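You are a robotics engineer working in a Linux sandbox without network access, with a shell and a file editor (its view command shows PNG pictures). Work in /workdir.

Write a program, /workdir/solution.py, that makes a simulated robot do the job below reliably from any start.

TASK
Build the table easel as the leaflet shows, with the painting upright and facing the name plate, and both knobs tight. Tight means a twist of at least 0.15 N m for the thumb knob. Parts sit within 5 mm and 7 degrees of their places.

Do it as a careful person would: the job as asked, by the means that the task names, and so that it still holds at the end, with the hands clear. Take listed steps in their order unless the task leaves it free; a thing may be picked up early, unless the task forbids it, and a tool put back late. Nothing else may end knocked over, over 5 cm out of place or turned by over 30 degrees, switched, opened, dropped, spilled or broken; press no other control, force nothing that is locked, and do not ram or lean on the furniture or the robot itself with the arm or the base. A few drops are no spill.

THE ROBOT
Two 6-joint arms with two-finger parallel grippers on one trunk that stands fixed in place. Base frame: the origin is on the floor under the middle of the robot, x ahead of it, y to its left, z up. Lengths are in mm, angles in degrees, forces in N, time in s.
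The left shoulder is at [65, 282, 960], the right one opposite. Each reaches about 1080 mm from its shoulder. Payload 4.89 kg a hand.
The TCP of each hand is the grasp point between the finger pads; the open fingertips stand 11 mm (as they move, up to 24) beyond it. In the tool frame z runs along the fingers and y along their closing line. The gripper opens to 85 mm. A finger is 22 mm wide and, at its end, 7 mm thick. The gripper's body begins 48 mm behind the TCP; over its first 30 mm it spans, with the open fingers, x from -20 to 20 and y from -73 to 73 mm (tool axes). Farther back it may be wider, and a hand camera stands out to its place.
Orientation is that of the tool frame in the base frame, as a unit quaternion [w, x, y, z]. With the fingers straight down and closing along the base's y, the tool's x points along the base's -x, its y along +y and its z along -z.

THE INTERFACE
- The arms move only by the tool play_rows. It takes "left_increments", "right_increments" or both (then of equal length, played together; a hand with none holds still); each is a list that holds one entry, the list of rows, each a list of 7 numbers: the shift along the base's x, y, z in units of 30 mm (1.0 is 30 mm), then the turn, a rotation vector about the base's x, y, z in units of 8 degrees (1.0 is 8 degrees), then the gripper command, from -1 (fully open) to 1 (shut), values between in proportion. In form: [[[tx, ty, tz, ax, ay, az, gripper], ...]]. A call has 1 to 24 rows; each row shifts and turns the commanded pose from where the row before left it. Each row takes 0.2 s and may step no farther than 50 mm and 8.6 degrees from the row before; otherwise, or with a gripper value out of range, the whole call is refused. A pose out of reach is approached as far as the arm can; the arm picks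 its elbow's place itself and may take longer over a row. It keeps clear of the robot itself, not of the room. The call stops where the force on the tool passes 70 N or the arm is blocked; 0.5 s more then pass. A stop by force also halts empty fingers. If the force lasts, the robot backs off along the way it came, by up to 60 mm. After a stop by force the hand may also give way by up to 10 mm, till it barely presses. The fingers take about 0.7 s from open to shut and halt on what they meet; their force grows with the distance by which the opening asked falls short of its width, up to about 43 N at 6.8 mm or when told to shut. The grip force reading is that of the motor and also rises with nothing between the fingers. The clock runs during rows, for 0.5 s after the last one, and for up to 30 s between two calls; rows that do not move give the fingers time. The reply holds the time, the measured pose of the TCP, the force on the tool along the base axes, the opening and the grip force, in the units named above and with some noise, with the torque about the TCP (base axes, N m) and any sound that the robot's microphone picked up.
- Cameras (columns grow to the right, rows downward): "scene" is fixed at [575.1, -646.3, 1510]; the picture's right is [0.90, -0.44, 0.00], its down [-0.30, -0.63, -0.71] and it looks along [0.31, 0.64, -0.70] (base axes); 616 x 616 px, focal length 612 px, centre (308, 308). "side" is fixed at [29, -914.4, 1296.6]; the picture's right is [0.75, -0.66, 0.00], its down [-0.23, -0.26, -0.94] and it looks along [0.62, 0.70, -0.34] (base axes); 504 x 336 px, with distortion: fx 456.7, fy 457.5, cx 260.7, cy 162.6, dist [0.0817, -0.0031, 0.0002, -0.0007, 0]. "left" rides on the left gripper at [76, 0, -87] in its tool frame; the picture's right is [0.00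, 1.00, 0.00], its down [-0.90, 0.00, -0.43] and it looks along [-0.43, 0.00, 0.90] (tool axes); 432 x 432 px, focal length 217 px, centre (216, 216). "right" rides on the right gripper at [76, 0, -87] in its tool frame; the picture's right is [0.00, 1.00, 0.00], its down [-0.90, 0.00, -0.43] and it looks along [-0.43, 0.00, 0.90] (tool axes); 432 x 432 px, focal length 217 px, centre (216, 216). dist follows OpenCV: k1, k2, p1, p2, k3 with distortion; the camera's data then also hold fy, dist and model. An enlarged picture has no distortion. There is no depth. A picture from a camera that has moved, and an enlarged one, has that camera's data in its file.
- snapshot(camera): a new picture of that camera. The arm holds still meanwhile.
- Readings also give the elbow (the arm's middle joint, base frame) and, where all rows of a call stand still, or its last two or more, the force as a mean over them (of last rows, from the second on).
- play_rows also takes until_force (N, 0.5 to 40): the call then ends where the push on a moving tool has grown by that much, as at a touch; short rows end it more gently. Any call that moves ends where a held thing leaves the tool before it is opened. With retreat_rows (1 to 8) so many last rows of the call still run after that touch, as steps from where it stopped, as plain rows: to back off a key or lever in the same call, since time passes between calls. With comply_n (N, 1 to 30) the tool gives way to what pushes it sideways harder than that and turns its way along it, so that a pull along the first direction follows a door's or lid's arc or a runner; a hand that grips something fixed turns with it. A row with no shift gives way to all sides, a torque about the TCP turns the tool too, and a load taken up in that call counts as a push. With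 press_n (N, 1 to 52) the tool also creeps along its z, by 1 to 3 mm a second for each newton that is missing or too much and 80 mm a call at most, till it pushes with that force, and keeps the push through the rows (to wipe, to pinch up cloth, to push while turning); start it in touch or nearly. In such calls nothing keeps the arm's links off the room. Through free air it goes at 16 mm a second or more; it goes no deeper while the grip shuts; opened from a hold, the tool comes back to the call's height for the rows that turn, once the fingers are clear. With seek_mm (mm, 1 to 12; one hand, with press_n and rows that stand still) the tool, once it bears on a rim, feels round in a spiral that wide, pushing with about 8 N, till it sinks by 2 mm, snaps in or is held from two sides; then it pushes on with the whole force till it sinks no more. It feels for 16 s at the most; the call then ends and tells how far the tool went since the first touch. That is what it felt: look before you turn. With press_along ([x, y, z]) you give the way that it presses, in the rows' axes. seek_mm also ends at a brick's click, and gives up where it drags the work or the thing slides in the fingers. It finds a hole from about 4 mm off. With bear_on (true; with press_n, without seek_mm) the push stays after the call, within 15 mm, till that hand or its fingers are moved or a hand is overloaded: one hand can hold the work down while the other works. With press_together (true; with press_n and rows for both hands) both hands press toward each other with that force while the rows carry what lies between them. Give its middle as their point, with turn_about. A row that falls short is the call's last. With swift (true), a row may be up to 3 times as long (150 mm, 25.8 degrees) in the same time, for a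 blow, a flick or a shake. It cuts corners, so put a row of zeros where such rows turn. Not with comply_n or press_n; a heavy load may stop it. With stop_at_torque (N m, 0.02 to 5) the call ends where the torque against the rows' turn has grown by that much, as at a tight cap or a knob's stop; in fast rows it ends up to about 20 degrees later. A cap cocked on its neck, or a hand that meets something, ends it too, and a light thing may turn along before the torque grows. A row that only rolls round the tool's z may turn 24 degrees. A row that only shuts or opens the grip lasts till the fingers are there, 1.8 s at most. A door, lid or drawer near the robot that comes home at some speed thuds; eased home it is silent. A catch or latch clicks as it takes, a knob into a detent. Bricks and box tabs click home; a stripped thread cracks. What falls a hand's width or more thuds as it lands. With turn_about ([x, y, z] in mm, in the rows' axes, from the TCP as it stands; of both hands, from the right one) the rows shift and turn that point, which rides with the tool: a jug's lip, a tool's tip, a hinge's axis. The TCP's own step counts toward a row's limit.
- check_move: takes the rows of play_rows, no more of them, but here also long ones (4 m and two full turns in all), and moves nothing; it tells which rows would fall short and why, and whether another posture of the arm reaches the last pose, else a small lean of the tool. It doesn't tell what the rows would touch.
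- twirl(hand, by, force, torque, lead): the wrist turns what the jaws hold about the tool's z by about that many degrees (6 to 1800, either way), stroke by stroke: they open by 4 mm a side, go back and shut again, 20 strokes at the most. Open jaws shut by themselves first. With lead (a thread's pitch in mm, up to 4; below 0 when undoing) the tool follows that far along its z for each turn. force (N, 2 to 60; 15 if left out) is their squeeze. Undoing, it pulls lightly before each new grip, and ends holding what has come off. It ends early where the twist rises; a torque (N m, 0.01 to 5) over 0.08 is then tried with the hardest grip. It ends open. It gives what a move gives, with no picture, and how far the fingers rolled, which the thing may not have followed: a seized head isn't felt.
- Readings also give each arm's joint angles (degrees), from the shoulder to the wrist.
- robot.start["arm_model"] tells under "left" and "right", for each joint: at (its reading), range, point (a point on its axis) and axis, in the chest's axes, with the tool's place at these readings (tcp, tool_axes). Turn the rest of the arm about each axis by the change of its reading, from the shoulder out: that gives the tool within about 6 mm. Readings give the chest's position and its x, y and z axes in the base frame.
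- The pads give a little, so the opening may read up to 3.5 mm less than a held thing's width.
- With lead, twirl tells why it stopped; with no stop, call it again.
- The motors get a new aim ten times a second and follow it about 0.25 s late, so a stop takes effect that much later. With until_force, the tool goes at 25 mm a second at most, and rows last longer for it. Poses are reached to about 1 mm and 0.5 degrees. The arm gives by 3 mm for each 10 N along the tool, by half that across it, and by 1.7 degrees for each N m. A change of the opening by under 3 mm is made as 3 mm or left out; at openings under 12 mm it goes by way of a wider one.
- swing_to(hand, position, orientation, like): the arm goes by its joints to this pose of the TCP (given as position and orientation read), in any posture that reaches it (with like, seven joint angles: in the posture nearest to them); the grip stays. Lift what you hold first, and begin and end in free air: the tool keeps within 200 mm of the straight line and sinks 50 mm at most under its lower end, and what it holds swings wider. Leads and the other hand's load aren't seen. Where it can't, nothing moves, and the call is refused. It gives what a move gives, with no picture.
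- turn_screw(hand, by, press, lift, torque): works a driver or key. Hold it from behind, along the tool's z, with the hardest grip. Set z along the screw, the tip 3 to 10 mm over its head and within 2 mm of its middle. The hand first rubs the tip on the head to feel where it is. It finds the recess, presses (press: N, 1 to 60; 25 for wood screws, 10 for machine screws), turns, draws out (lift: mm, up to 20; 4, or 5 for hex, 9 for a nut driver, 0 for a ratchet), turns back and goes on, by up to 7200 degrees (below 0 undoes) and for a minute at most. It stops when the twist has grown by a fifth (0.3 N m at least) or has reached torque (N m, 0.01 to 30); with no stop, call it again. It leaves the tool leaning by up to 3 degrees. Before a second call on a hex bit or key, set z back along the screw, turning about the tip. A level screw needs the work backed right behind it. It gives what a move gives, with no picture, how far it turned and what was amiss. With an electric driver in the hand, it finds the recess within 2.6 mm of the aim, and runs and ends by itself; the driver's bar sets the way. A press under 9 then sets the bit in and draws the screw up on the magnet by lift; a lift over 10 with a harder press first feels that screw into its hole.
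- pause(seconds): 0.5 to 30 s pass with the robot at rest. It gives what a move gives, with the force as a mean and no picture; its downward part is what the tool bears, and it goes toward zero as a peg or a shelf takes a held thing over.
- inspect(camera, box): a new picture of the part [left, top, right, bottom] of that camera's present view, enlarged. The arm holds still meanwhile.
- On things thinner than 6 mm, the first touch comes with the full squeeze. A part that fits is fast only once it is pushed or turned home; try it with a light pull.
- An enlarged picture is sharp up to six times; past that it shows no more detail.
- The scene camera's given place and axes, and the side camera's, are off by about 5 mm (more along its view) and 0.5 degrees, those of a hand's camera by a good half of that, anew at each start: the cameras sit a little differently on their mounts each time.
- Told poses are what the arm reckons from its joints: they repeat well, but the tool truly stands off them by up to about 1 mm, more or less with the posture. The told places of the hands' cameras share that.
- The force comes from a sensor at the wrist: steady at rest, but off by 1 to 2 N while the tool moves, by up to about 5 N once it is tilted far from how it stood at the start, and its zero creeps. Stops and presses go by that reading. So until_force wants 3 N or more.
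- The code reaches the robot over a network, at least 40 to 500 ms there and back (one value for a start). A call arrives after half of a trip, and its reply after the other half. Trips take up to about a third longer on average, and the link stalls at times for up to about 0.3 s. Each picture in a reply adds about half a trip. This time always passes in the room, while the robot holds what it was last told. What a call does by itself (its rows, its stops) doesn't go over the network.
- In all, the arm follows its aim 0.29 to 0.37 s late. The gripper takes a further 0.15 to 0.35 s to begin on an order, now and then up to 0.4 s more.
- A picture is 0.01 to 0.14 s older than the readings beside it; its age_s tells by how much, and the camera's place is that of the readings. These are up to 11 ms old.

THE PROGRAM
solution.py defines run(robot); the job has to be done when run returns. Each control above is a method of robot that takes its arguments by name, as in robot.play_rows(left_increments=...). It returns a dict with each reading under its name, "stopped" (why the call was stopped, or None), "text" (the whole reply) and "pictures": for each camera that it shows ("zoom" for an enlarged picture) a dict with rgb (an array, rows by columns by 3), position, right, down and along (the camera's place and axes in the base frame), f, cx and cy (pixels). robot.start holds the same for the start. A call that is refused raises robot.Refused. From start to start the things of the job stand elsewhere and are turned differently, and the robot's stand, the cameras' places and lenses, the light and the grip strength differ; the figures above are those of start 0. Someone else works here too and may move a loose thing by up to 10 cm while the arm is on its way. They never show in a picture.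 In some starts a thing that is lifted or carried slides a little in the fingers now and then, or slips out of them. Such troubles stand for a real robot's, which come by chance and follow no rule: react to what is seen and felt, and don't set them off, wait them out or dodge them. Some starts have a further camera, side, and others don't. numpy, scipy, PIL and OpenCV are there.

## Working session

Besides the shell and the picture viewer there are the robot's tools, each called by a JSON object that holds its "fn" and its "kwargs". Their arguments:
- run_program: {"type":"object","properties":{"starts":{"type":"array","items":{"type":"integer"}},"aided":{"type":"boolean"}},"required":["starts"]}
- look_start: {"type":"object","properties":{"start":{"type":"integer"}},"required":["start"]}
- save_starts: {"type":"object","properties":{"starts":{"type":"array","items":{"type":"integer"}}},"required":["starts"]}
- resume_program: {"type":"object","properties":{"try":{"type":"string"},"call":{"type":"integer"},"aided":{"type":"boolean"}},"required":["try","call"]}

Start 0 reads:
time_s: 0.0
left_position: [630.6, 306.1, 1006.2]
left_orientation: [0.001, 0.0, 1.0, -0.001]
left_force: [0.0, 0.0, 0.0]
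left_moment: [0.0, 0.0, 0.0]
left_opening: 85.3
left_finger_force: 0.0
left_joint angles: [-2.1, 12.9, 0.0, 95.9, 108.8, 89.9, -2.0]
left_elbow: [154.8, 416.1, 1373.9]
right_position: [534.5, -171.1, 1071.2]
right_orientation: [0.0, 0.0, 1.0, -0.001]
right_force: [0.0, 0.0, 0.0]
right_moment: [0.0, 0.0, 0.0]
right_opening: 85.3
right_finger_force: 0.1
right_joint angles: [13.2, 4.5, 0.0, 95.9, 100.4, 90.1, 13.3]
right_elbow: [91.0, -406.0, 1384.1]
chest position: [-0.1, -0.0, 960.2]
chest axes: [[1.0, 0.0, 0.0], [0.0, 1.0, 0.0], [0.0, 0.0, 1.0]]
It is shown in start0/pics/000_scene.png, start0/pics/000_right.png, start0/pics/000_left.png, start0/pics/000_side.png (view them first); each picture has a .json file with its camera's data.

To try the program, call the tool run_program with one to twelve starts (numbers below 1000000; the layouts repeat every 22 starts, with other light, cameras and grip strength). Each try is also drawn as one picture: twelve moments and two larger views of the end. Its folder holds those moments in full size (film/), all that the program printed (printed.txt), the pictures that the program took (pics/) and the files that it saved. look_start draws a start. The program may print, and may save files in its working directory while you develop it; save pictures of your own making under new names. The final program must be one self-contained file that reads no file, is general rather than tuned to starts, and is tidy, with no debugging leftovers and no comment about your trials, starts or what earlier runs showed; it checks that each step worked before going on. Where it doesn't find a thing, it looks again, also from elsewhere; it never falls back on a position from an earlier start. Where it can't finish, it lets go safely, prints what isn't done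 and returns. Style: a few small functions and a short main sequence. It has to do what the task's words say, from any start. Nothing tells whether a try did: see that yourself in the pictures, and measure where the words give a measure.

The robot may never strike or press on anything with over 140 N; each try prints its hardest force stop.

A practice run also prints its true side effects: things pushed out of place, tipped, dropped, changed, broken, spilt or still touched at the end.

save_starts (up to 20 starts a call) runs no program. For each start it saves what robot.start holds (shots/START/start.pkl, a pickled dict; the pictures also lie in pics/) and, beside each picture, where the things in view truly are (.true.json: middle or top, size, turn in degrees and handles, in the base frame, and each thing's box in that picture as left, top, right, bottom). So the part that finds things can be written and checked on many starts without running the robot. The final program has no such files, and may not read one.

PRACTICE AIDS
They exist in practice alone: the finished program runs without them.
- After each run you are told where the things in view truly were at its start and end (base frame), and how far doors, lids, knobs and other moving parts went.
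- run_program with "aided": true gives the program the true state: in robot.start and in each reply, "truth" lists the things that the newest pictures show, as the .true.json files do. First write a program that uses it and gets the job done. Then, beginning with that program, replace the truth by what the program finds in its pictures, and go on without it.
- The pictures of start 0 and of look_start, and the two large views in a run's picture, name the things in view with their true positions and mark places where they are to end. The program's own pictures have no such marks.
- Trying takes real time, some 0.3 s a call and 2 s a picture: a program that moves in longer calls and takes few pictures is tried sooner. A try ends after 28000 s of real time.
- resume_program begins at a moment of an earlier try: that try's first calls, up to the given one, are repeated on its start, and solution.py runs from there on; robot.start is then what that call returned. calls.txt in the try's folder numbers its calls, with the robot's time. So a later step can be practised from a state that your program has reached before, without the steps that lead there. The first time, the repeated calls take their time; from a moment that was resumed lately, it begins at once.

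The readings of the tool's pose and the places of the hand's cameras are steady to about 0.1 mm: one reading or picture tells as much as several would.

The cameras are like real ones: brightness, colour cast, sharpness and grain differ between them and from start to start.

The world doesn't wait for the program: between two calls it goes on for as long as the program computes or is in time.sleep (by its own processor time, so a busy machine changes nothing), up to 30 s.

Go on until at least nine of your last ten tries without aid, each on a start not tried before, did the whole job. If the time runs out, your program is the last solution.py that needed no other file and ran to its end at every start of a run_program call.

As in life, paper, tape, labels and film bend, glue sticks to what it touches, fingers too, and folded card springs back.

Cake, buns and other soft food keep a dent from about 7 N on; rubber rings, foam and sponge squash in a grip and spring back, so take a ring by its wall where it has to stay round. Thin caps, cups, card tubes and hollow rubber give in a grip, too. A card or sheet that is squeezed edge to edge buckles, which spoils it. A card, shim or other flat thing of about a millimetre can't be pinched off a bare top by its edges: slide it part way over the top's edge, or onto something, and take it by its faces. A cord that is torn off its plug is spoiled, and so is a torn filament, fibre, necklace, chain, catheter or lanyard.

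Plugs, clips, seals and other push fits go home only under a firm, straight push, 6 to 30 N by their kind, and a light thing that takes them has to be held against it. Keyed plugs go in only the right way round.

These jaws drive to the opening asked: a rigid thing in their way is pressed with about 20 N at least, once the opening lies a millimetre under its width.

```bash
cd /workdir; ls -laR . | head -50; cat start0/pics/*.json; nproc; python -V
```

```text
.:
total 16
drwxr-xr-x  4 agent agent 4096 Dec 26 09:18 .
drwxr-xr-x 22 root  root  4096 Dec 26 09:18 ..
drwxr-xr-x  2 agent agent 4096 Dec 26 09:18 pics
drwxr-xr-x  3 agent agent 4096 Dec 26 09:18 start0

./pics:
total 8
drwxr-xr-x 2 agent agent 4096 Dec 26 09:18 .
drwxr-xr-x 4 agent agent 4096 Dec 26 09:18 ..

./start0:
total 12
drwxr-xr-x 3 agent agent 4096 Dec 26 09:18 .
drwxr-xr-x 4 agent agent 4096 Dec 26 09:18 ..
drwxr-xr-x 2 agent agent 4096 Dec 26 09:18 pics

./start0/pics:
total 1392
drwxr-xr-x 2 agent agent   4096 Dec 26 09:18 .
drwxr-xr-x 3 agent agent   4096 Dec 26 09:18 ..
-rw-r--r-- 1 agent agent    195 Jan  1  1970 000_left.json
-rw-r--r-- 1 agent agent 283705 Jan  1  1970 000_left.png
-rw-r--r-- 1 agent agent    195 Jan  1  1970 000_right.json
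-rw-r--r-- 1 agent agent 267813 Jan  1  1970 000_right.png
-rw-r--r-- 1 agent agent    196 Jan  1  1970 000_scene.json
-rw-r--r-- 1 agent agent 580590 Jan  1  1970 000_scene.png
-rw-r--r-- 1 agent agent    275 Jan  1  1970 000_side.json
-rw-r--r-- 1 agent agent 259267 Jan  1  1970 000_side.png
{"position": [553.9, 306.5, 1092.8], "right": [-0.0009, 1.0, -0.0008], "down": [0.9023, 0.0011, 0.4309], "along": [0.4309, -0.0003, -0.9023], "f": 216.8, "cx": 216.0, "cy": 216.0, "age_s": 0.026}{"position": [459.1, -170.7, 1158.5], "right": [0.0001, 1.0, -0.0006], "down": [0.9026, 0.0002, 0.4307], "along": [0.4307, -0.0006, -0.9026], "f": 216.8, "cx": 216.0, "cy": 216.0, "age_s": 0.023}{"position": [575.1, -646.3, 1510.0], "right": [0.8999, -0.4362, 0.0], "down": [-0.305, -0.6293, -0.7148], "along": [0.3117, 0.6432, -0.6994], "f": 611.9, "cx": 308.0, "cy": 308.0, "age_s": 0.028}{"position": [29.0, -914.4, 1296.6], "right": [0.7506, -0.6607, 0.0], "down": [-0.2275, -0.2585, -0.9388], "along": [0.6203, 0.7047, -0.3444], "f": 456.7, "cx": 260.7, "cy": 162.6, "fy": 457.5, "dist": [0.0817, -0.0031, 0.0002, -0.0007, 0], "model": "radial", "age_s": 0.046}2
Python 3.13.15
```

View /workdir/start0/pics/000_scene.png

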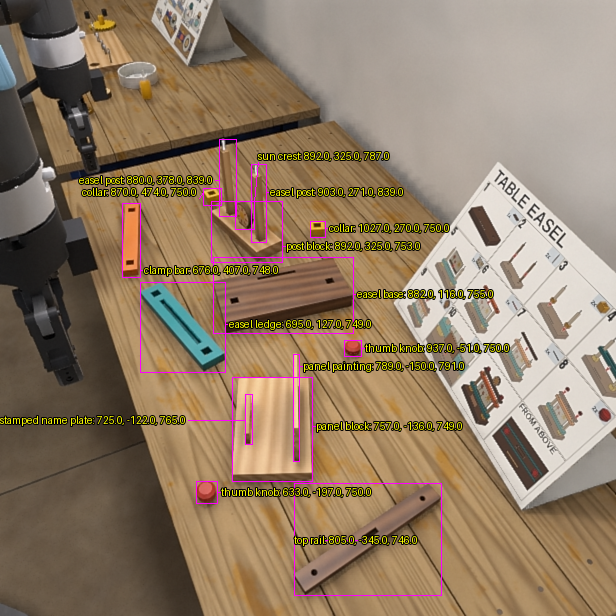

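View /workdir/start0/pics/000_right.png

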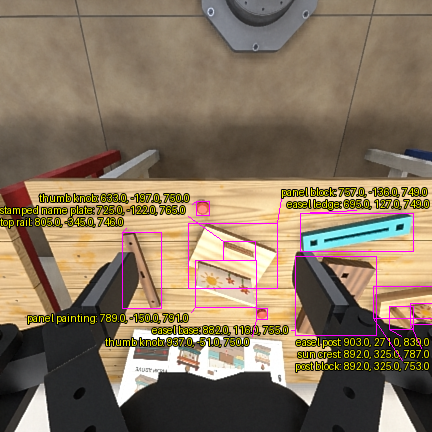

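View /workdir/start0/pics/000_left.png

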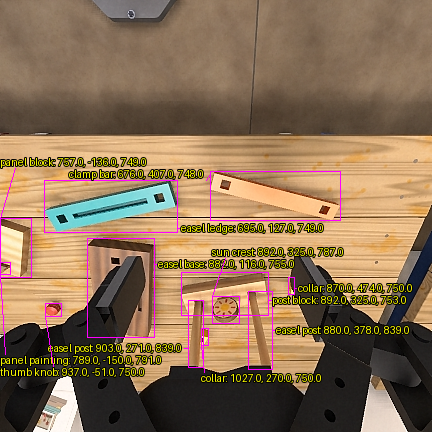

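View /workdir/start0/pics/000_side.png

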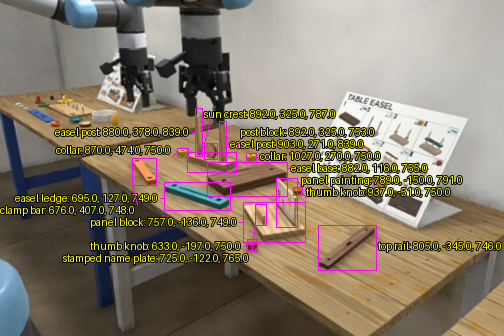

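{"fn": "save_starts", "kwargs": {"starts": [0,1,2,3,4,5,6,7,8,9,10,11,12,13,14,15,16,17,18,19]}}

```text
shots/0: start.pkl, pics/000_scene.true.json, pics/000_right.true.json, pics/000_left.true.json, pics/000_side.true.json
shots/1: start.pkl, pics/000_scene.true.json, pics/000_right.true.json, pics/000_left.true.json, pics/000_side.true.json
shots/2: start.pkl, pics/000_scene.true.json, pics/000_right.true.json, pics/000_left.true.json, pics/000_side.true.json
shots/3: start.pkl, pics/000_scene.true.json, pics/000_right.true.json, pics/000_left.true.json, pics/000_side.true.json
shots/4: start.pkl, pics/000_scene.true.json, pics/000_right.true.json, pics/000_left.true.json, pics/000_side.true.json
shots/5: start.pkl, pics/000_scene.true.json, pics/000_right.true.json, pics/000_left.true.json, pics/000_side.true.json
shots/6: start.pkl, pics/000_scene.true.json, pics/000_right.true.json, pics/000_left.true.json, pics/000_side.true.json
shots/7: start.pkl, pics/000_scene.true.json, pics/000_right.true.json, pics/000_left.true.json, pics/000_side.true.json
shots/8: start.pkl, pics/000_scene.true.json, pics/000_right.true.json, pics/000_left.true.json, pics/000_side.true.json
shots/9: start.pkl, pics/000_scene.true.json, pics/000_right.true.json, pics/000_left.true.json, pics/000_side.true.json
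shots/10: start.pkl, pics/000_scene.true.json, pics/000_right.true.json, pics/000_left.true.json, pics/000_side.true.json
shots/11: start.pkl, pics/000_scene.true.json, pics/000_right.true.json, pics/000_left.true.json, pics/000_side.true.json
shots/12: start.pkl, pics/000_scene.true.json, pics/000_right.true.json, pics/000_left.true.json, pics/000_side.true.json
shots/13: start.pkl, pics/000_scene.true.json, pics/000_right.true.json, pics/000_left.true.json, pics/000_side.true.json
shots/14: start.pkl, pics/000_scene.true.json, pics/000_right.true.json, pics/000_left.true.json, pics/000_side.true.json
shots/15: start.pkl, pics/000_scene.true.json, pics/000_right.true.json, pics/000_left.true.json, pics/000_side.true.json
shots/16: start.pkl, pics/000_scene.true.json, pics/000_right.true.json, pics/000_left.true.json, pics/000_side.true.json
shots/17: start.pkl, pics/000_scene.true.json, pics/000_right.true.json, pics/000_left.true.json, pics/000_side.true.json
shots/18: start.pkl, pics/000_scene.true.json, pics/000_right.true.json, pics/000_left.true.json, pics/000_side.true.json
shots/19: start.pkl, pics/000_scene.true.json, pics/000_right.true.json, pics/000_left.true.json, pics/000_side.true.json
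```

```bash
cd /workdir; cat > solution.py <<'EOF'
def run(robot):
    print(robot.start.keys())
    print(robot.start['text'])
    print(robot.start['arm_model'])
    print(robot.start.get('truth'))
    for box in ([390,150,616,376],[390,290,616,516],[440,160,560,280],[500,220,616,336],[400,240,520,360],[480,290,600,410],[450,350,570,470],[480,400,600,520],[190,130,340,280],[200,240,360,400],[220,340,370,490],[110,190,290,370],[290,460,446,616]):
        r = robot.inspect(camera='scene', box=box)
        print(r['text'], r['pictures']['zoom']['rgb'].shape)
    r = robot.inspect(camera='side', box=[330,80,500,250])
EOF
```

```text
(no output)
```

{"fn": "run_program", "kwargs": {"starts": [0], "aided": true}}

```text
start 0: the program ran to its end; ended at 1 s after 14 calls; force stops 0; side effects: none; picture: runs/002_start0/film.png
truly, at the start (base frame, mm): easel base middle [882.0, 116.0, 755.0], turned 172.0 degrees; easel post middle [880.0, 378.0, 839.0], turned -78.0 degrees; collar middle [870.0, 474.0, 750.0], turned -88.0 degrees; easel post middle [903.0, 271.0, 839.0], turned -78.0 degrees; collar middle [1027.0, 270.0, 750.0], turned 158.0 degrees; easel ledge middle [695.0, 127.0, 749.0], turned -77.0 degrees; panel painting middle [789.0, -150.0, 791.0], turned -114.0 degrees; clamp bar middle [676.0, 407.0, 748.0], turned 75.0 degrees; top rail middle [805.0, -345.0, 746.0], turned 9.0 degrees; sun crest middle [892.0, 325.0, 787.0], turned -78.0 degrees; stamped name plate middle [725.0, -122.0, 765.0], turned -114.0 degrees; thumb knob middle [937.0, -51.0, 750.0], turned -79.0 degrees; thumb knob middle [633.0, -197.0, 750.0], turned -1.0 degrees; post block middle [892.0, 325.0, 753.0], turned -78.0 degrees; panel block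 middle [757.0, -136.0, 749.0], turned -114.0 degrees
truly, at the end (base frame, mm): easel base middle [882.0, 116.0, 755.0], turned 172.0 degrees; easel post middle [880.0, 378.0, 839.0], turned -78.0 degrees; collar middle [870.0, 474.0, 750.0], turned -88.0 degrees; easel post middle [903.0, 271.0, 839.0], turned -78.0 degrees; collar middle [1027.0, 270.0, 750.0], turned 158.0 degrees; easel ledge middle [695.0, 127.0, 749.0], turned -77.0 degrees; panel painting middle [789.0, -150.0, 791.0], turned -114.0 degrees; clamp bar middle [676.0, 407.0, 748.0], turned 75.0 degrees; top rail middle [805.0, -345.0, 746.0], turned 9.0 degrees; sun crest middle [892.0, 325.0, 787.0], turned -78.0 degrees; stamped name plate middle [725.0, -122.0, 765.0], turned -114.0 degrees; thumb knob middle [937.0, -51.0, 750.0], turned -79.0 degrees; thumb knob middle [633.0, -197.0, 750.0], turned -1.0 degrees; post block middle [892.0, 325.0, 753.0], turned -78.0 degrees; panel block middle [757.0, -136.0, 749.0], turned -114.0 degrees
p_z': [740.0, 760.0]}, {'name': 'easel post', 'centre': [903.0, 271.0, 839.0], 'size': [14.0, 14.0, 186.0], 'yaw': -78.0, 'tilt': 0, 'foot_top_z': [746.0, 932.0]}, {'name': 'collar', 'centre': [1027.0, 270.0, 750.0], 'size': [28.0, 28.0, 20.0], 'yaw': 158.0, 'tilt': 0, 'foot_top_z': [740.0, 760.0]}, {'name': 'easel ledge', 'centre': [695.0, 127.0, 749.0], 'size': [220.0, 42.0, 18.0], 'yaw': -77.0, 'tilt': 0, 'foot_top_z': [740.0, 758.0]}, {'name': 'panel painting', 'centre': [789.0, -150.0, 791.0], 'size': [130.0, 6.0, 90.0], 'yaw': -114.0, 'tilt': 0, 'foot_top_z': [746.0, 836.0]}, {'name': 'clamp bar', 'centre': [676.0, 407.0, 748.0], 'size': [220.0, 28.0, 16.0], 'yaw': 75.0, 'tilt': 0, 'foot_top_z': [740.0, 756.0]}, {'name': 'top rail', 'centre': [805.0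, -345.0, 746.0], 'size': [220.0, 26.0, 12.0], 'yaw': 9.0, 'tilt': 0, 'foot_top_z': [740.0, 752.0]}, {'name': 'sun crest', 'centre': [892.0, 325.0, 787.0], 'size': [50.0, 13.0, 61.0], 'yaw': -78.0, 'tilt': 0, 'foot_top_z': [757.0, 818.0]}, {'name': 'stamped name plate', 'centre': [725.0, -122.0, 765.0], 'size': [70.0, 6.0, 34.0], 'yaw': -114.0, 'tilt': 0, 'foot_top_z': [748.0, 782.0]}, {'name': 'thumb knob', 'centre': [937.0, -51.0, 750.0], 'size': [27.0, 27.0, 20.0], 'yaw': -79.0, 'tilt': 0, 'foot_top_z': [740.0, 760.0]}, {'name': 'thumb knob', 'centre': [633.0, -197.0, 750.0], 'size': [27.0, 27.0, 20.0], 'yaw': -1.0, 'tilt': 0, 'foot_top_z': [740.0, 760.0]}, {'name': 'post block', 'centre': [892.0, 325.0, 753.0], 'size': [170.0, 60.0, 26.0], 'yaw': -78.0, 'tilt': 0, 'foot_top_z': [740.0, 766.0]}, {'name': 'panel block', 'centre': [757.0, -136.0, 749.0], 'size': [170.0, 110.0, 18.0], 'yaw': -114.0, 'tilt': 0, 'foot_top_z': [740.0, 758.0]}]
2.73 times; it has an f, cx and cy of its own (616, 616, 3)
2.73 times; it has an f, cx and cy of its own (616, 616, 3)
5.13 times; it has an f, cx and cy of its own (616, 616, 3)
5.31 times; it has an f, cx and cy of its own (616, 616, 3)
5.13 times; it has an f, cx and cy of its own (616, 616, 3)
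5.13 times; it has an f, cx and cy of its own (616, 616, 3)
5.13 times; it has an f, cx and cy of its own (616, 616, 3)
5.13 times; it has an f, cx and cy of its own (616, 616, 3)
4.11 times; it has an f, cx and cy of its own (616, 616, 3)
3.85 times; it has an f, cx and cy of its own (616, 616, 3)
4.11 times; it has an f, cx and cy of its own (616, 616, 3)
3.42 times; it has an f, cx and cy of its own (616, 616, 3)
3.95 times; it has an f, cx and cy of its own (616, 616, 3)
```

```bash
cd /workdir; ls -R runs; cat runs/002_start0/printed.txt | cut -c1-3500; cat runs/002_start0/calls.txt; cat shots/0/pics/000_scene.true.json
```

```text
runs:
002_start0

runs/002_start0:
calls.txt
film
film.png
pics
printed.txt
solution.py

runs/002_start0/film:
00_0s.png
01_0s.png
02_0s.png
03_0s.png
04_0s.png
05_0s.png
06_1s.png
07_1s.png
08_1s.png
09_1s.png
10_1s.png
11_1s.png

runs/002_start0/pics:
000_left.json
000_left.png
000_right.json
000_right.png
000_scene.json
000_scene.png
000_side.json
000_side.png
001_zoom.json
001_zoom.png
002_zoom.json
002_zoom.png
003_zoom.json
003_zoom.png
004_zoom.json
004_zoom.png
005_zoom.json
005_zoom.png
006_zoom.json
006_zoom.png
007_zoom.json
007_zoom.png
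008_zoom.json
008_zoom.png
009_zoom.json
009_zoom.png
010_zoom.json
010_zoom.png
011_zoom.json
011_zoom.png
012_zoom.json
012_zoom.png
013_zoom.json
013_zoom.png
014_zoom.json
014_zoom.png
dict_keys(['stopped', 'text', 'time_s', 'left_position', 'left_orientation', 'left_force', 'left_moment', 'left_opening', 'left_finger_force', 'left_joint angles', 'left_elbow', 'right_position', 'right_orientation', 'right_force', 'right_moment', 'right_opening', 'right_finger_force', 'right_joint angles', 'right_elbow', 'chest position', 'chest axes', 'truth', 'pictures', 'arm_model'])
time_s: 0.0
left_position: [630.6, 306.1, 1006.2]
left_orientation: [0.001, 0.0, 1.0, -0.001]
left_force: [0.0, 0.0, 0.0]
left_moment: [0.0, 0.0, 0.0]
left_opening: 85.3
left_finger_force: 0.0
left_joint angles: [-2.1, 12.9, 0.0, 95.9, 108.8, 89.9, -2.0]
left_elbow: [154.8, 416.1, 1373.9]
right_position: [534.5, -171.1, 1071.2]
right_orientation: [0.0, 0.0, 1.0, -0.001]
right_force: [0.0, 0.0, 0.0]
right_moment: [0.0, 0.0, 0.0]
right_opening: 85.3
right_finger_force: 0.1
right_joint angles: [13.2, 4.5, 0.0, 95.9, 100.4, 90.1, 13.3]
right_elbow: [91.0, -406.0, 1384.1]
chest position: [-0.1, -0.0, 960.2]
chest axes: [[1.0, 0.0, 0.0], [0.0, 1.0, 0.0], [0.0, 0.0, 1.0]]
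{'left': {'at': [-2.06, 12.88, 0.0, 95.88, 108.82, 89.92, -2.02], 'range': [[-170.0, 170.0], [-95.0, 112.0], [0.0, 0.0], [2.0, 164.0], [-66.0, 273.0], [-170.0, 170.0], [-175.0, 175.0]], 'point': [[60.0, 420.0, 0.0], [65.0, 282.1, 0.0], [65.0, 282.1, 0.0], [154.9, 416.4, 414.3], [525.9, 429.7, 288.2], [530.4, 302.8, 288.2], [630.5, 306.3, 188.3]], 'axis': [[0.0, 0.0, -1.0], [-0.0359, 0.9994, 0.0], [0.0, 0.0, 0.0], [-0.0359, 0.9994, 0.0], [0.0359, -0.9994, 0.0], [0.9994, 0.0359, 0.001], [-0.001, 0.0013, 1.0]], 'slides': [False, False, False, False, False, False, False], 'tcp': [630.6, 306.1, 46.3], 'tool_axes': [[-1.0, -0.0006, -0.001], [-0.0006, 1.0, -0.0013], [0.001, -0.0013, -1.0]]}, 'right': {'at': [13.24, 4.5, 0.0, 95.86, 100.38, 90.07, 13.27], 'range': [[-170.0, 170.0], [-95.0, 112.0], [0.0, 0.0], [2.0, 164.0], [-66.0, 273.0], [-170.0, 170.0], [-175.0, 175.0]], 'point': [[60.0, -420.0, 0.0], [28.4, -285.7, 0.0], [28.4, -285.7, 0.0], [90.9, -405.6, 423.7], [466.2, -317.2, 353.2], [437.1, -193.6, 353.2], [534.5, -170.8, 253.3]], 'axis': [[0.0, 0.0, 1.0], [-0.2291, 0.9734, 0.0], [0.0, 0.0, 0.0], [-0.2291, 0.9734, 0.0], [0.2291, -0.9734, 0.0], [-0.9734, -0.2291, -0.0005], [0.0008, -0.0011, -1.0]], 'slides': [False, False, False, False, False, False, False], 'tcp': [534.7, -171.0, 111.2], 'tool_axes': [[-1.0, 0.0005, -0.0008], [0.0005, 1.0, -0.0011], [0.0008, -0.0011, -1.0]]}}
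[{'name': 'easel base', 'centre': [882.0, 116.0, 755.0], 'size': [230.0, 110.0, 30.0], 'yaw': 172.0, 'tilt': 0, 'foot_top_z': [740.0, 770.0]}, {'name': 'easel post', 'centre': [880.0, 378.0, 839.0], 'size': [14.0, 14.0, 186.0], 'yaw': -78.0, 'tilt': 0, 'foot_top_z': [746.0, 932.0]}, {'name': 'collar', 'centre': [870.0, 474.0, 750.0], 'size': [28.0, 28.0, 20.0], 'yaw': -88.0, 'tilt': 0, 'foot_top_z': [740.0, 760.0]}, {'name': 'easel post', 'centre': [903.0, 271.0, 839.0], 'size': [14.0, 14.0, 186.0], 'yaw': -78.0, 'tilt': 0, 'foot_top_z': [746.0, 932.0]}, {'name': 'collar', 'centre': [1027.0, 270.0, 750.0], 'size': [28.0, 28.0, 20.0], 'yaw': 158.0, 'tilt': 0, 'foot_top_z': [740.0, 760.0]}, {'name': 'easel ledge', 'centre': [695.0, 127.0, 749.0], 'size': [220.0, 42.0, 18.0], 'yaw': -77.0, 'tilt': 0, 'foot_top_z': [740.0, 758.0]}, {'name': 'panel painting', 'centre': [789.0, -150.0, 791.0], 'size': [130.0, 6.0, 90.0], 'yaw': -114.0, 'tilt': 0, 'foot_top_z': [746.0, 836.0]}, {'name': 'clamp bar', 'centre': [676.0, 407.0, 748.0], 'size': [220.0, 28.0, 16.0], 'yaw': 75.0, 'tilt': 0, 'foot_top_z': [740.0, 756.0]}, {'name': 'top rail', 'centre': [805.0, -345.0, 746.0], 'size': [220.0, 26.0, 12.0], 'yaw': 9.0, 'tilt': 0, 'foot_top_z': [740.0, 752.0]}, {'name': 'sun crest', 'centre': [892.0, 325.0, 787.0], 'size': [50.0, 13.0, 61.0], 'yaw': -78.0, 'tilt': 0, 'foot_top_z': [757.0, 818.0]}, {'name': 'stamped name plate', 'centre': [725.0, -122.0, 765.0], 'size': [70.0, 6.0, 34.0], 'yaw': -114.0, 'tilt': 0, 'foot_top_z': [748.0, 782.0]}, {'name': 'thumb knob', 'centre': [937.0, -51.0, 750.0], 'size': [27.0, 27.0, 20.0], 'yaw': -79.0, 'tilt': 0, 'foot_top_z': [740.0, 760.0]}, {'name': 'thumb knob', 'centre': [633.0, -197.0, 750.0], 'size': [27.0, 27.0, 20.0], 'yaw': -1.0, 'tilt': 0, 'foot_top_z':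 [740.0, 760.0]}, {'name': 'post block', 'centre': [892.0, 325.0, 753.0], 'size': [170.0, 60.0, 26.0], 'yaw': -78.0, 'tilt': 0, 'foot_top_z': [740.0, 766.0]}, {'name': 'panel block', 'centre': [757.0, -136.0, 749.0], 'size': [170.0, 110.0, 18.0], 'yaw': -114.0, 'tilt': 0, 'foot_top_z': [740.0, 758.0]}]
2.73 times; it has an f, cx and cy of its own (616, 616, 3)
2.73 times; it has an f, cx and cy of its own (616, 616, 3)
5.13 times; it has an f, cx and cy of its own (616, 616, 3)
5.31 times; it has an f, cx and cy of its own (616, 616, 3)
5.13 times; it has an f, cx and cy of its own (616, 616, 3)
5.13 times; it has an f, cx and cy of its own (616, 616, 3)
5.13 times; it has an f, cx and cy of its own (616, 616, 3)
5.13 times; it has an f, cx and cy of its own (616, 616, 3)
4.11 times; it has an f, cx and cy of its own (616, 616, 3)
3.85 times; it has an f, cx and cy of its own (616, 616, 3)
4.11 times; it has an f, cx and cy of its own (616, 616, 3)
3.42 times; it has an f, cx and cy of its own (616, 616, 3)
3.95 times; it has an f, cx and cy of its own (616, 616, 3)
1 0.1 s inspect
2 0.2 s inspect
3 0.3 s inspect
4 0.4 s inspect
5 0.5 s inspect
6 0.6 s inspect
7 0.6 s inspect
8 0.7 s inspect
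9 0.8 s inspect
10 0.9 s inspect
11 1.0 s inspect
12 1.1 s inspect
13 1.2 s inspect
14 1.3 s inspect
{"time_s": 0.0, "things": [{"name": "easel base", "centre": [882.0, 116.0, 755.0], "size": [230.0, 110.0, 30.0], "yaw": 172.0, "tilt": 0, "foot_top_z": [740.0, 770.0], "box": [213, 257, 353, 333]}, {"name": "easel post", "centre": [880.0, 378.0, 839.0], "size": [14.0, 14.0, 186.0], "yaw": -78.0, "tilt": 0, "foot_top_z": [746.0, 932.0], "box": [219, 139, 236, 216]}, {"name": "collar", "centre": [870.0, 474.0, 750.0], "size": [28.0, 28.0, 20.0], "yaw": -88.0, "tilt": 0, "foot_top_z": [740.0, 760.0], "box": [203, 188, 221, 205]}, {"name": "easel post", "centre": [903.0, 271.0, 839.0], "size": [14.0, 14.0, 186.0], "yaw": -78.0, "tilt": 0, "foot_top_z": [746.0, 932.0], "box": [251, 164, 266, 242]}, {"name": "collar", "centre": [1027.0, 270.0, 750.0], "size": [28.0, 28.0, 20.0], "yaw": 158.0, "tilt": 0, "foot_top_z": [740.0, 760.0], "box": [310, 221, 325, 237]}, {"name": "easel ledge", "centre": [695.0, 127.0, 749.0], "size": [220.0, 42.0, 18.0], "yaw": -77.0, "tilt": 0, "foot_top_z": [740.0, 758.0], "box": [140, 282, 225, 372]}, {"name": "panel painting", "centre": [789.0, -150.0, 791.0], "size": [130.0, 6.0, 90.0], "yaw": -114.0, "tilt": 0, "foot_top_z": [746.0, 836.0], "box": [293, 354, 299, 461]}, {"name": "clamp bar", "centre": [676.0, 407.0, 748.0], "size": [220.0, 28.0, 16.0], "yaw": 75.0, "tilt": 0, "foot_top_z": [740.0, 756.0], "box": [122, 203, 140, 277]}, {"name": "top rail", "centre": [805.0, -345.0, 746.0], "size": [220.0, 26.0, 12.0], "yaw": 9.0, "tilt": 0, "foot_top_z": [740.0, 752.0], "box": [294, 483, 441, 595]}, {"name": "sun crest", "centre": [892.0, 325.0, 787.0], "size": [50.0, 13.0, 61.0], "yaw": -78.0, "tilt": 0, "foot_top_z": [757.0, 818.0], "box": [235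, 201, 254, 229]}, {"name": "stamped name plate", "centre": [725.0, -122.0, 765.0], "size": [70.0, 6.0, 34.0], "yaw": -114.0, "tilt": 0, "foot_top_z": [748.0, 782.0], "box": [245, 394, 252, 444]}, {"name": "thumb knob", "centre": [937.0, -51.0, 750.0], "size": [27.0, 27.0, 20.0], "yaw": -79.0, "tilt": 0, "foot_top_z": [740.0, 760.0], "box": [344, 340, 361, 356]}, {"name": "thumb knob", "centre": [633.0, -197.0, 750.0], "size": [27.0, 27.0, 20.0], "yaw": -1.0, "tilt": 0, "foot_top_z": [740.0, 760.0], "box": [196, 481, 217, 503]}, {"name": "post block", "centre": [892.0, 325.0, 753.0], "size": [170.0, 60.0, 26.0], "yaw": -78.0, "tilt": 0, "foot_top_z": [740.0, 766.0], "box": [211, 201, 282, 262]}, {"name": "panel block", "centre": [757.0, -136.0, 749.0], "size": [170.0, 110.0, 18.0], "yaw": -114.0, "tilt": 0, "foot_top_z": [740.0, 758.0], "box": [232, 377, 312, 481]}]}
```

View /workdir/runs/002_start0/film.png

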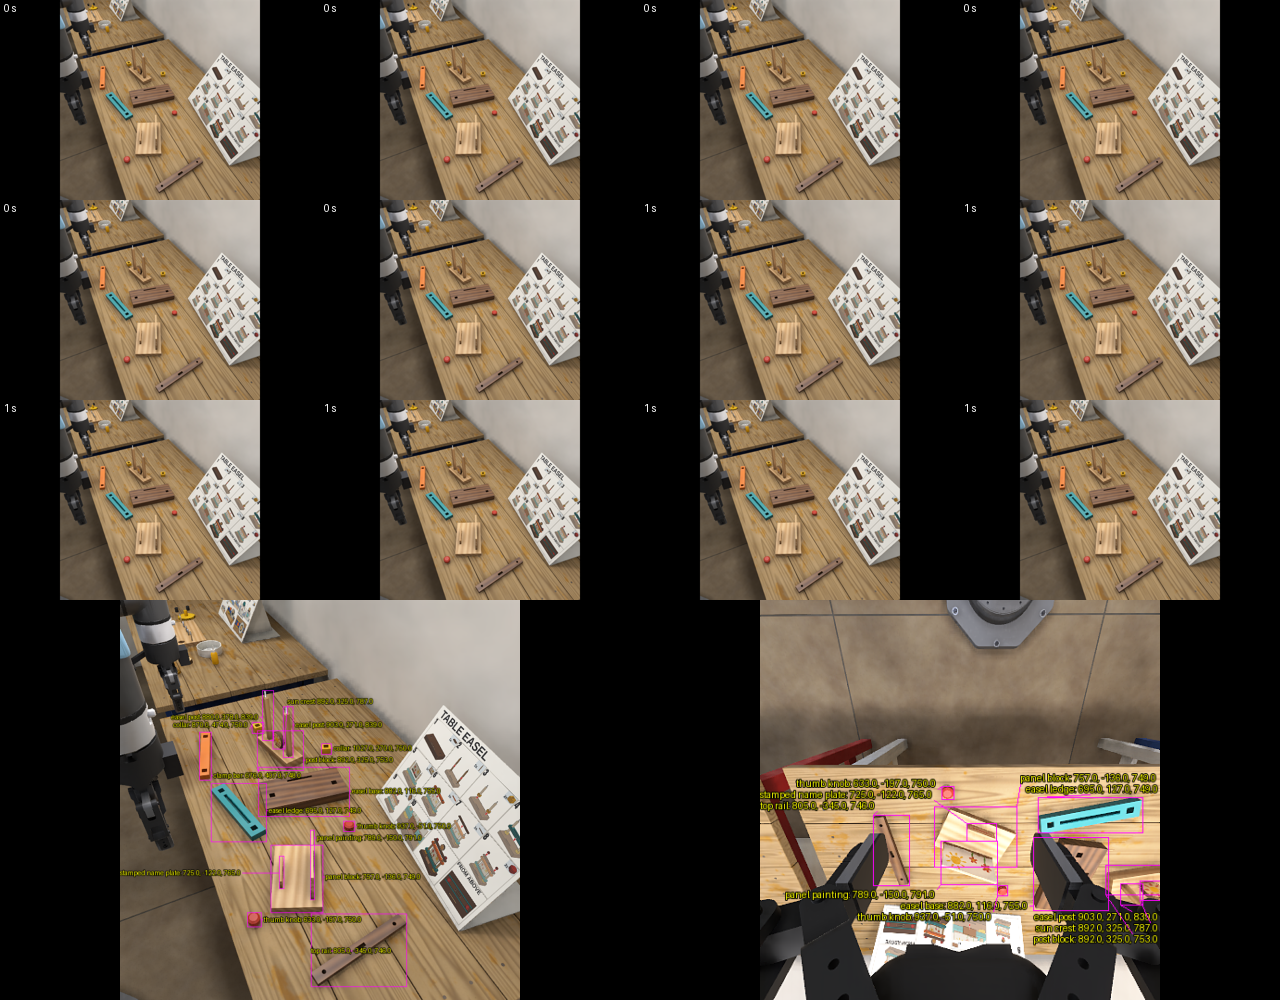

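View /workdir/runs/002_start0/pics/001_zoom.png

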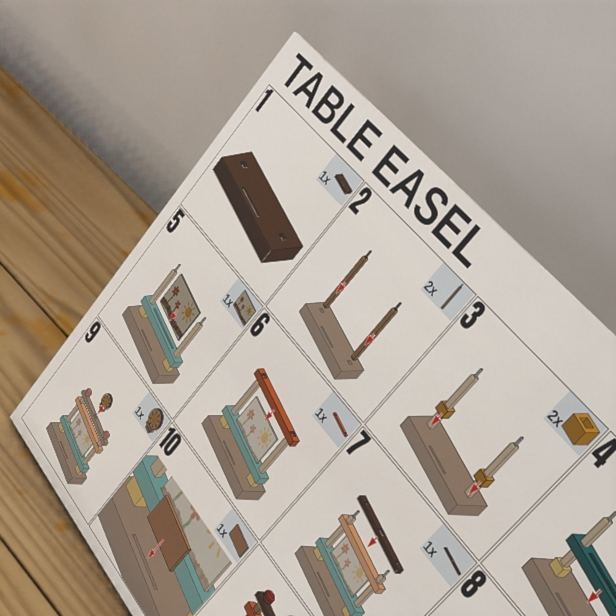

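View /workdir/runs/002_start0/pics/002_zoom.png

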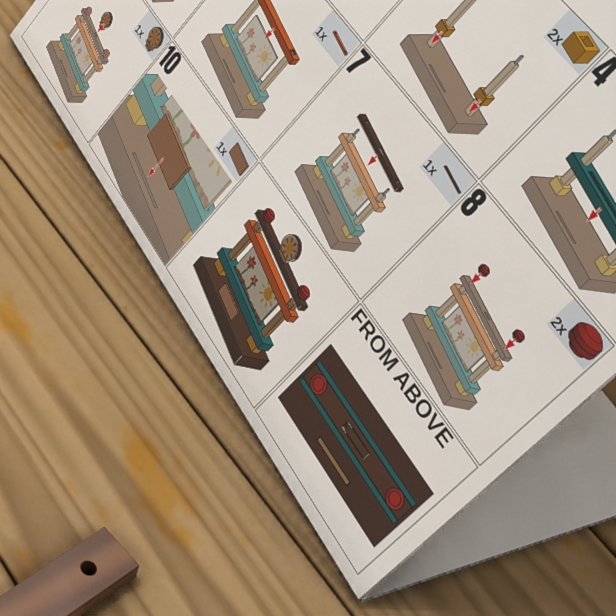

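View /workdir/runs/002_start0/pics/014_zoom.png

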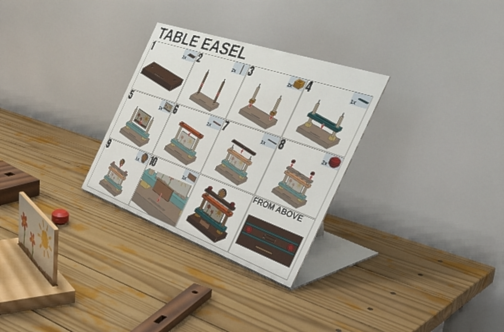

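```bash
cd /workdir; cat > mont.py <<'EOF'
import sys
from PIL import Image, ImageDraw
out=sys.argv[1]; cols=int(sys.argv[2]); size=int(sys.argv[3]); fs=sys.argv[4:]
rows=(len(fs)+cols-1)//cols
M=Image.new('RGB',(cols*size,rows*size))
for i,f in enumerate(fs):
    im=Image.open(f).convert('RGB'); s=size/max(im.size); im=im.resize((int(im.size[0]*s),int(im.size[1]*s)),Image.LANCZOS)
    ImageDraw.Draw(im).text((3,3),'/'.join(f.split('/')[-3:])[-40:],fill=(255,0,255))
    M.paste(im,((i%cols)*size,(i//cols)*size))
M.save(out)
EOF
P=runs/002_start0/pics; python mont.py /tmp/m.png 2 616 $P/009_zoom.png $P/010_zoom.png $P/011_zoom.png $P/013_zoom.png
```

```text
(no output)
```

View /tmp/m.png

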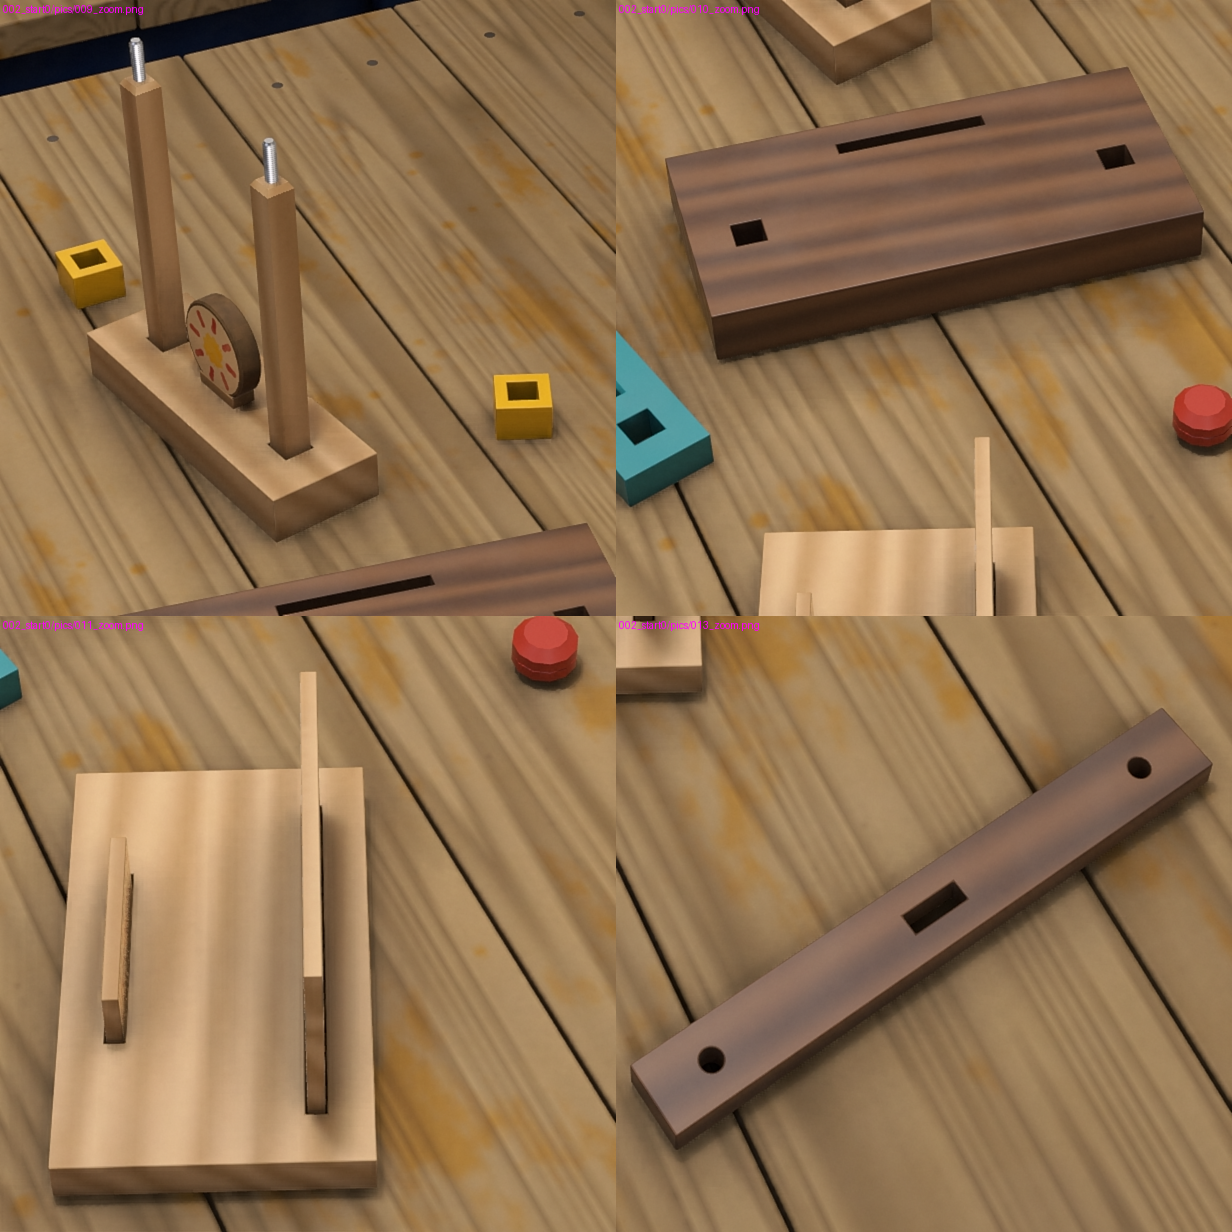

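```bash
cd /workdir; python mont.py /tmp/m.png 4 462 $(for i in 1 2 3 4 5 6 7 8 9 10 11 12; do echo shots/$i/pics/000_scene.png; done); python - <<'EOF'
import pickle, json, numpy as np
for s in range(20):
    d=pickle.load(open(f'shots/{s}/start.pkl','rb'))
    T={}
    for c in d['pictures']:
        for t in json.load(open(f'shots/{s}/pics/000_{c}.true.json'))['things']:
            T[(t['name'],tuple(t['centre']))]=t
    sc=json.load(open(f'shots/{s}/pics/000_scene.true.json'))['things']
    print(s, list(d['pictures']), len(sc), len(T), 'scene',np.round(d['pictures']['scene']['position']), round(d['pictures']['scene']['f']), 'L',d['left_position'],'R',d['right_position'], d['chest position'])
    print('   ', '; '.join(f"{t['name'].split()[-1] if 'block' not in t['name'] else t['name']} {int(t['centre'][0])},{int(t['centre'][1])},{int(t['yaw'])}" for t in T.values()), 'z', sc[0]['foot_top_z'])
    if s==0: sizes={t['name']:t['size'] for t in T.values()}
    for t in T.values():
        if t['name'] not in sizes or t['size']!=sizes[t['name']] or t['tilt']: print('      diff',t)
EOF
```

```text
0 ['scene', 'right', 'left', 'side'] 15 15 scene [ 575. -646. 1510.] 612 L [630.6, 306.1, 1006.2] R [534.5, -171.1, 1071.2] [-0.1, -0.0, 960.2]
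    base 882,116,172; post 880,378,-78; collar 870,474,-88; post 903,271,-78; collar 1027,270,158; ledge 695,127,-77; painting 789,-150,-114; bar 676,407,75; rail 805,-345,9; crest 892,325,-78; plate 725,-122,-114; knob 937,-51,-79; knob 633,-197,-1; post block 892,325,-78; panel block 757,-136,-114 z [740.0, 770.0]
1 ['scene', 'right', 'left', 'side'] 14 14 scene [ 630. -606. 1500.] 700 L [672.5, 334.6, 1025.1] R [529.4, -185.0, 1088.9] [0.1, -0.0, 959.9]
    base 864,183,180; post 876,416,-85; collar 956,352,113; post 886,307,-85; collar 721,305,60; ledge 696,137,-88; painting 894,-77,-79; bar 686,487,80; rail 632,127,92; crest 881,361,-85; plate 826,-90,-79; knob 700,-38,-98; knob 884,-252,-74; post block 881,361,-85 z [740.0, 770.0]
2 ['scene', 'right', 'left', 'side'] 14 14 scene [ 889.  875. 1569.] 606 L [531.0, 343.3, 1069.9] R [543.4, -136.7, 1016.1] [0.0, -0.0, 960.1]
    base 846,145,-52; post 980,457,-104; collar 701,347,-126; post 954,350,-104; collar 619,174,65; ledge 686,170,-95; painting 857,-151,-116; bar 810,491,86; rail 666,-136,107; crest 967,404,-104; plate 794,-121,-116; knob 987,-85,-134; knob 821,-312,45; panel block 826,-136,-116 z [740.0, 770.0]
3 ['scene', 'right', 'left', 'side'] 15 15 scene [ 473. -815. 1844.] 771 L [625.3, 216.8, 1076.1] R [528.7, -188.0, 1006.3] [-0.1, -0.1, 959.9]
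    base 811,48,-77; post 911,403,-96; collar 713,397,-68; post 899,293,-96; collar 701,260,-85; ledge 1006,-2,100; painting 895,-189,-90; bar 825,488,8; rail 732,-206,110; crest 905,348,-96; plate 825,-189,-90; knob 969,-284,154; knob 683,-399,11; panel block 860,-189,-90; post block 905,348,-96 z [740.0, 770.0]
4 ['scene', 'right', 'left', 'side'] 15 15 scene [ 668. -661. 1552.] 626 L [568.4, 254.6, 1040.6] R [516.1, -218.3, 1034.8] [0.0, 0.1, 960.1]
    base 916,110,101; post 833,411,-75; collar 947,480,148; post 861,305,-75; collar 953,353,-22; ledge 751,100,-107; painting 866,-118,-62; bar 692,345,114; rail 680,-212,98; crest 847,358,-75; plate 804,-151,-62; knob 988,-136,-94; knob 833,-302,171; post block 847,358,-75; panel block 835,-135,-62 z [740.0, 770.0]
5 ['scene', 'right', 'left', 'side'] 14 14 scene [ 476.  786. 1847.] 846 L [526.4, 192.5, 1083.6] R [560.2, -254.6, 1062.4] [-0.0, -0.0, 959.9]
    base 883,46,-62; post 945,414,-75; collar 629,138,141; post 974,308,-75; collar 767,349,90; ledge 712,118,-79; painting 886,-222,-77; bar 897,225,-175; rail 677,-199,112; crest 960,361,-75; plate 818,-238,-77; knob 958,-214,-41; knob 767,-388,-5; panel block 852,-230,-77 z [740.0, 770.0]
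6 ['scene', 'right', 'left', 'side'] 15 15 scene [ 584. -594. 1724.] 569 L [542.4, 142.7, 994.3] R [680.1, -377.0, 998.8] [-0.0, 0.0, 960.0]
    base 864,-64,-83; post 875,229,-98; collar 969,-42,66; post 860,120,-98; collar 963,117,-137; ledge 725,23,76; painting 952,-377,-86; bar 774,275,-102; rail 736,-295,43; crest 867,175,-98; plate 883,-383,-86; knob 682,-534,-170; knob 891,-242,-90; panel block 918,-380,-86; post block 867,175,-98 z [740.0, 770.0]
7 ['scene', 'right', 'left', 'side'] 14 14 scene [ 618. -753. 1444.] 557 L [519.3, 210.5, 1080.3] R [571.0, -160.0, 998.4] [-0.0, -0.1, 960.0]
    base 907,80,-97; post 982,406,-117; collar 697,11,-169; post 931,308,-117; collar 704,220,97; ledge 766,158,-91; painting 966,-211,-116; bar 700,404,89; rail 685,-197,126; crest 957,357,-117; plate 903,-180,-116; knob 813,-251,-73; knob 676,-415,129; panel block 934,-195,-116 z [740.0, 770.0]
8 ['scene', 'right', 'left', 'side'] 15 15 scene [ 506. -713. 1598.] 602 L [639.2, 298.2, 993.7] R [541.1, -146.8, 1018.8] [0.1, -0.1, 960.1]
    base 884,94,-159; post 871,381,-68; collar 621,164,-175; post 913,279,-68; collar 766,312,-168; ledge 683,-10,-95; painting 898,-227,-96; bar 701,331,-93; rail 667,-347,-116; crest 892,330,-68; plate 829,-220,-96; knob 859,-46,-12; knob 643,-202,88; post block 892,330,-68; panel block 863,-223,-96 z [740.0, 770.0]
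9 ['scene', 'right', 'left', 'side'] 15 15 scene [ 722. -840. 1395.] 619 L [684.7, 327.5, 1045.6] R [627.5, -270.5, 1088.5] [-0.1, 0.0, 959.9]
    base 793,-10,96; post 880,315,-107; collar 940,36,-105; post 848,210,-107; collar 908,116,-84; ledge 678,24,92; painting 877,-259,-86; bar 731,327,-61; rail 634,-288,85; crest 864,263,-107; plate 807,-264,-86; knob 994,-7,174; knob 689,-126,-102; post block 864,263,-107; panel block 842,-261,-86 z [740.0, 770.0]
10 ['scene', 'right', 'left', 'side'] 15 15 scene [ 709.  600. 1704.] 556 L [615.1, 206.6, 997.6] R [602.8, -295.0, 1075.7] [-0.1, -0.0, 960.1]
    base 818,20,175; post 805,250,-110; collar 934,238,82; post 768,146,-110; collar 926,441,56; ledge 631,60,90; painting 925,-252,-80; bar 737,419,40; rail 658,-310,90; crest 787,198,-110; plate 856,-263,-80; knob 815,-447,53; knob 759,-207,154; post block 787,198,-110; panel block 890,-257,-80 z [740.0, 770.0]
11 ['scene', 'right', 'left', 'side'] 13 13 scene [ 572.  743. 1524.] 569 L [512.0, 228.1, 1098.2] R [543.0, -138.3, 1084.9] [-0.1, 0.1, 960.1]
    base 904,99,124; post 993,385,-116; collar 707,485,49; post 945,286,-116; collar 836,464,58; ledge 694,180,-62; painting 921,-220,-103; bar 738,344,174; rail 740,-264,65; crest 969,335,-116; plate 853,-204,-103; knob 711,36,-177; knob 652,15,-131 z [740.0, 770.0]
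12 ['scene', 'right', 'left', 'side'] 14 14 scene [1070.  660. 1491.] 573 L [608.5, 374.7, 1097.5] R [682.6, -252.1, 1033.0] [0.1, -0.0, 960.0]
    base 826,41,-109; post 913,383,-98; collar 953,-64,58; post 898,274,-98; collar 683,214,-110; ledge 695,70,-90; painting 835,-228,-99; bar 737,301,-9; rail 651,-306,-94; crest 906,329,-98; plate 765,-217,-99; knob 617,-148,-129; knob 636,19,90; panel block 800,-223,-99 z [740.0, 770.0]
13 ['scene', 'right', 'left', 'side'] 15 15 scene [1044. -622. 1538.] 580 L [713.0, 299.5, 1009.1] R [669.9, -292.8, 1080.2] [0.1, 0.0, 960.0]
    base 841,-6,-91; post 966,363,-116; collar 692,250,-63; post 917,265,-116; collar 834,148,-14; ledge 714,99,71; painting 846,-283,-71; bar 743,402,-26; rail 696,-188,-95; crest 942,314,-116; plate 780,-306,-71; knob 941,-183,144; knob 646,-338,-46; post block 942,314,-116; panel block 813,-295,-71 z [740.0, 770.0]
14 ['scene', 'right', 'left', 'side'] 14 14 scene [1008. -931. 1854.] 736 L [589.2, 272.3, 1098.9] R [628.1, -365.0, 1059.9] [-0.1, -0.1, 960.0]
    base 803,2,-91; post 903,307,-98; collar 655,-142,-136; post 888,199,-98; collar 687,33,180; ledge 976,-22,97; painting 863,-300,-76; bar 744,367,98; rail 701,-382,-77; crest 896,253,-98; plate 795,-318,-76; knob 904,-473,130; knob 967,-356,-14; panel block 829,-309,-76 z [740.0, 770.0]
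15 ['scene', 'right', 'left', 'side'] 15 15 scene [ 769.  667. 1469.] 598 L [643.7, 275.8, 1040.1] R [620.3, -333.1, 1053.3] [-0.0, 0.1, 960.0]
    base 893,-42,-10; post 880,248,-122; collar 863,325,116; post 821,155,-122; collar 850,78,48; ledge 768,-158,-179; painting 882,-395,-111; bar 679,222,55; rail 668,-389,-91; crest 851,202,-122; plate 817,-370,-111; knob 730,-394,-36; knob 746,-246,150; post block 851,202,-122; panel block 850,-383,-111 z [740.0, 770.0]
16 ['scene', 'right', 'left', 'side'] 15 15 scene [ 513. -646. 1654.] 682 L [585.4, 179.1, 989.8] R [517.9, -213.8, 1048.6] [-0.0, 0.0, 960.0]
    base 801,-109,-95; post 844,287,-87; collar 902,112,107; post 850,177,-87; collar 928,203,-9; ledge 948,-118,94; painting 844,-332,-76; bar 681,190,-146; rail 670,-142,-105; crest 847,232,-87; plate 776,-349,-76; knob 869,-549,-107; knob 926,-297,-119; post block 847,232,-87; panel block 810,-341,-76 z [740.0, 770.0]
17 ['scene', 'right', 'left', 'side'] 14 14 scene [ 540. -578. 1601.] 578 L [565.1, 193.6, 1037.9] R [528.4, -187.1, 1029.0] [0.0, -0.2, 959.9]
    base 930,90,174; post 904,361,-89; collar 875,-12,117; post 906,252,-89; collar 652,183,-92; ledge 688,-4,-93; painting 871,-195,-126; bar 720,321,-132; rail 687,-305,81; crest 905,307,-89; plate 814,-154,-126; knob 803,-35,-143; knob 802,-387,57; panel block 843,-174,-126 z [740.0, 770.0]
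18 ['scene', 'right', 'left', 'side'] 14 14 scene [ 535.  597. 1521.] 625 L [527.0, 191.0, 1038.1] R [525.8, -194.9, 1059.9] [-0.1, 0.1, 960.1]
    base 808,30,-3; post 801,268,-95; collar 721,350,96; post 792,158,-95; collar 904,131,-24; ledge 625,-27,-90; painting 907,-234,-68; bar 1058,183,81; rail 626,-311,-98; crest 797,213,-95; plate 842,-260,-68; knob 740,-177,-53; knob 733,-354,74; post block 797,213,-95 z [740.0, 770.0]
19 ['scene', 'right', 'left', 'side'] 14 14 scene [ 473. -894. 1404.] 685 L [527.3, 190.1, 1049.5] R [567.8, -281.5, 1025.7] [-0.1, 0.1, 960.1]
    base 857,-40,-5; post 908,278,-96; collar 757,232,-120; post 896,169,-96; collar 822,249,72; ledge 675,-53,-89; painting 937,-348,-106; bar 662,186,115; rail 662,-355,-108; crest 902,224,-96; plate 870,-329,-106; knob 871,-555,173; knob 779,-180,-66; panel block 903,-339,-106 z [740.0, 770.0]
```

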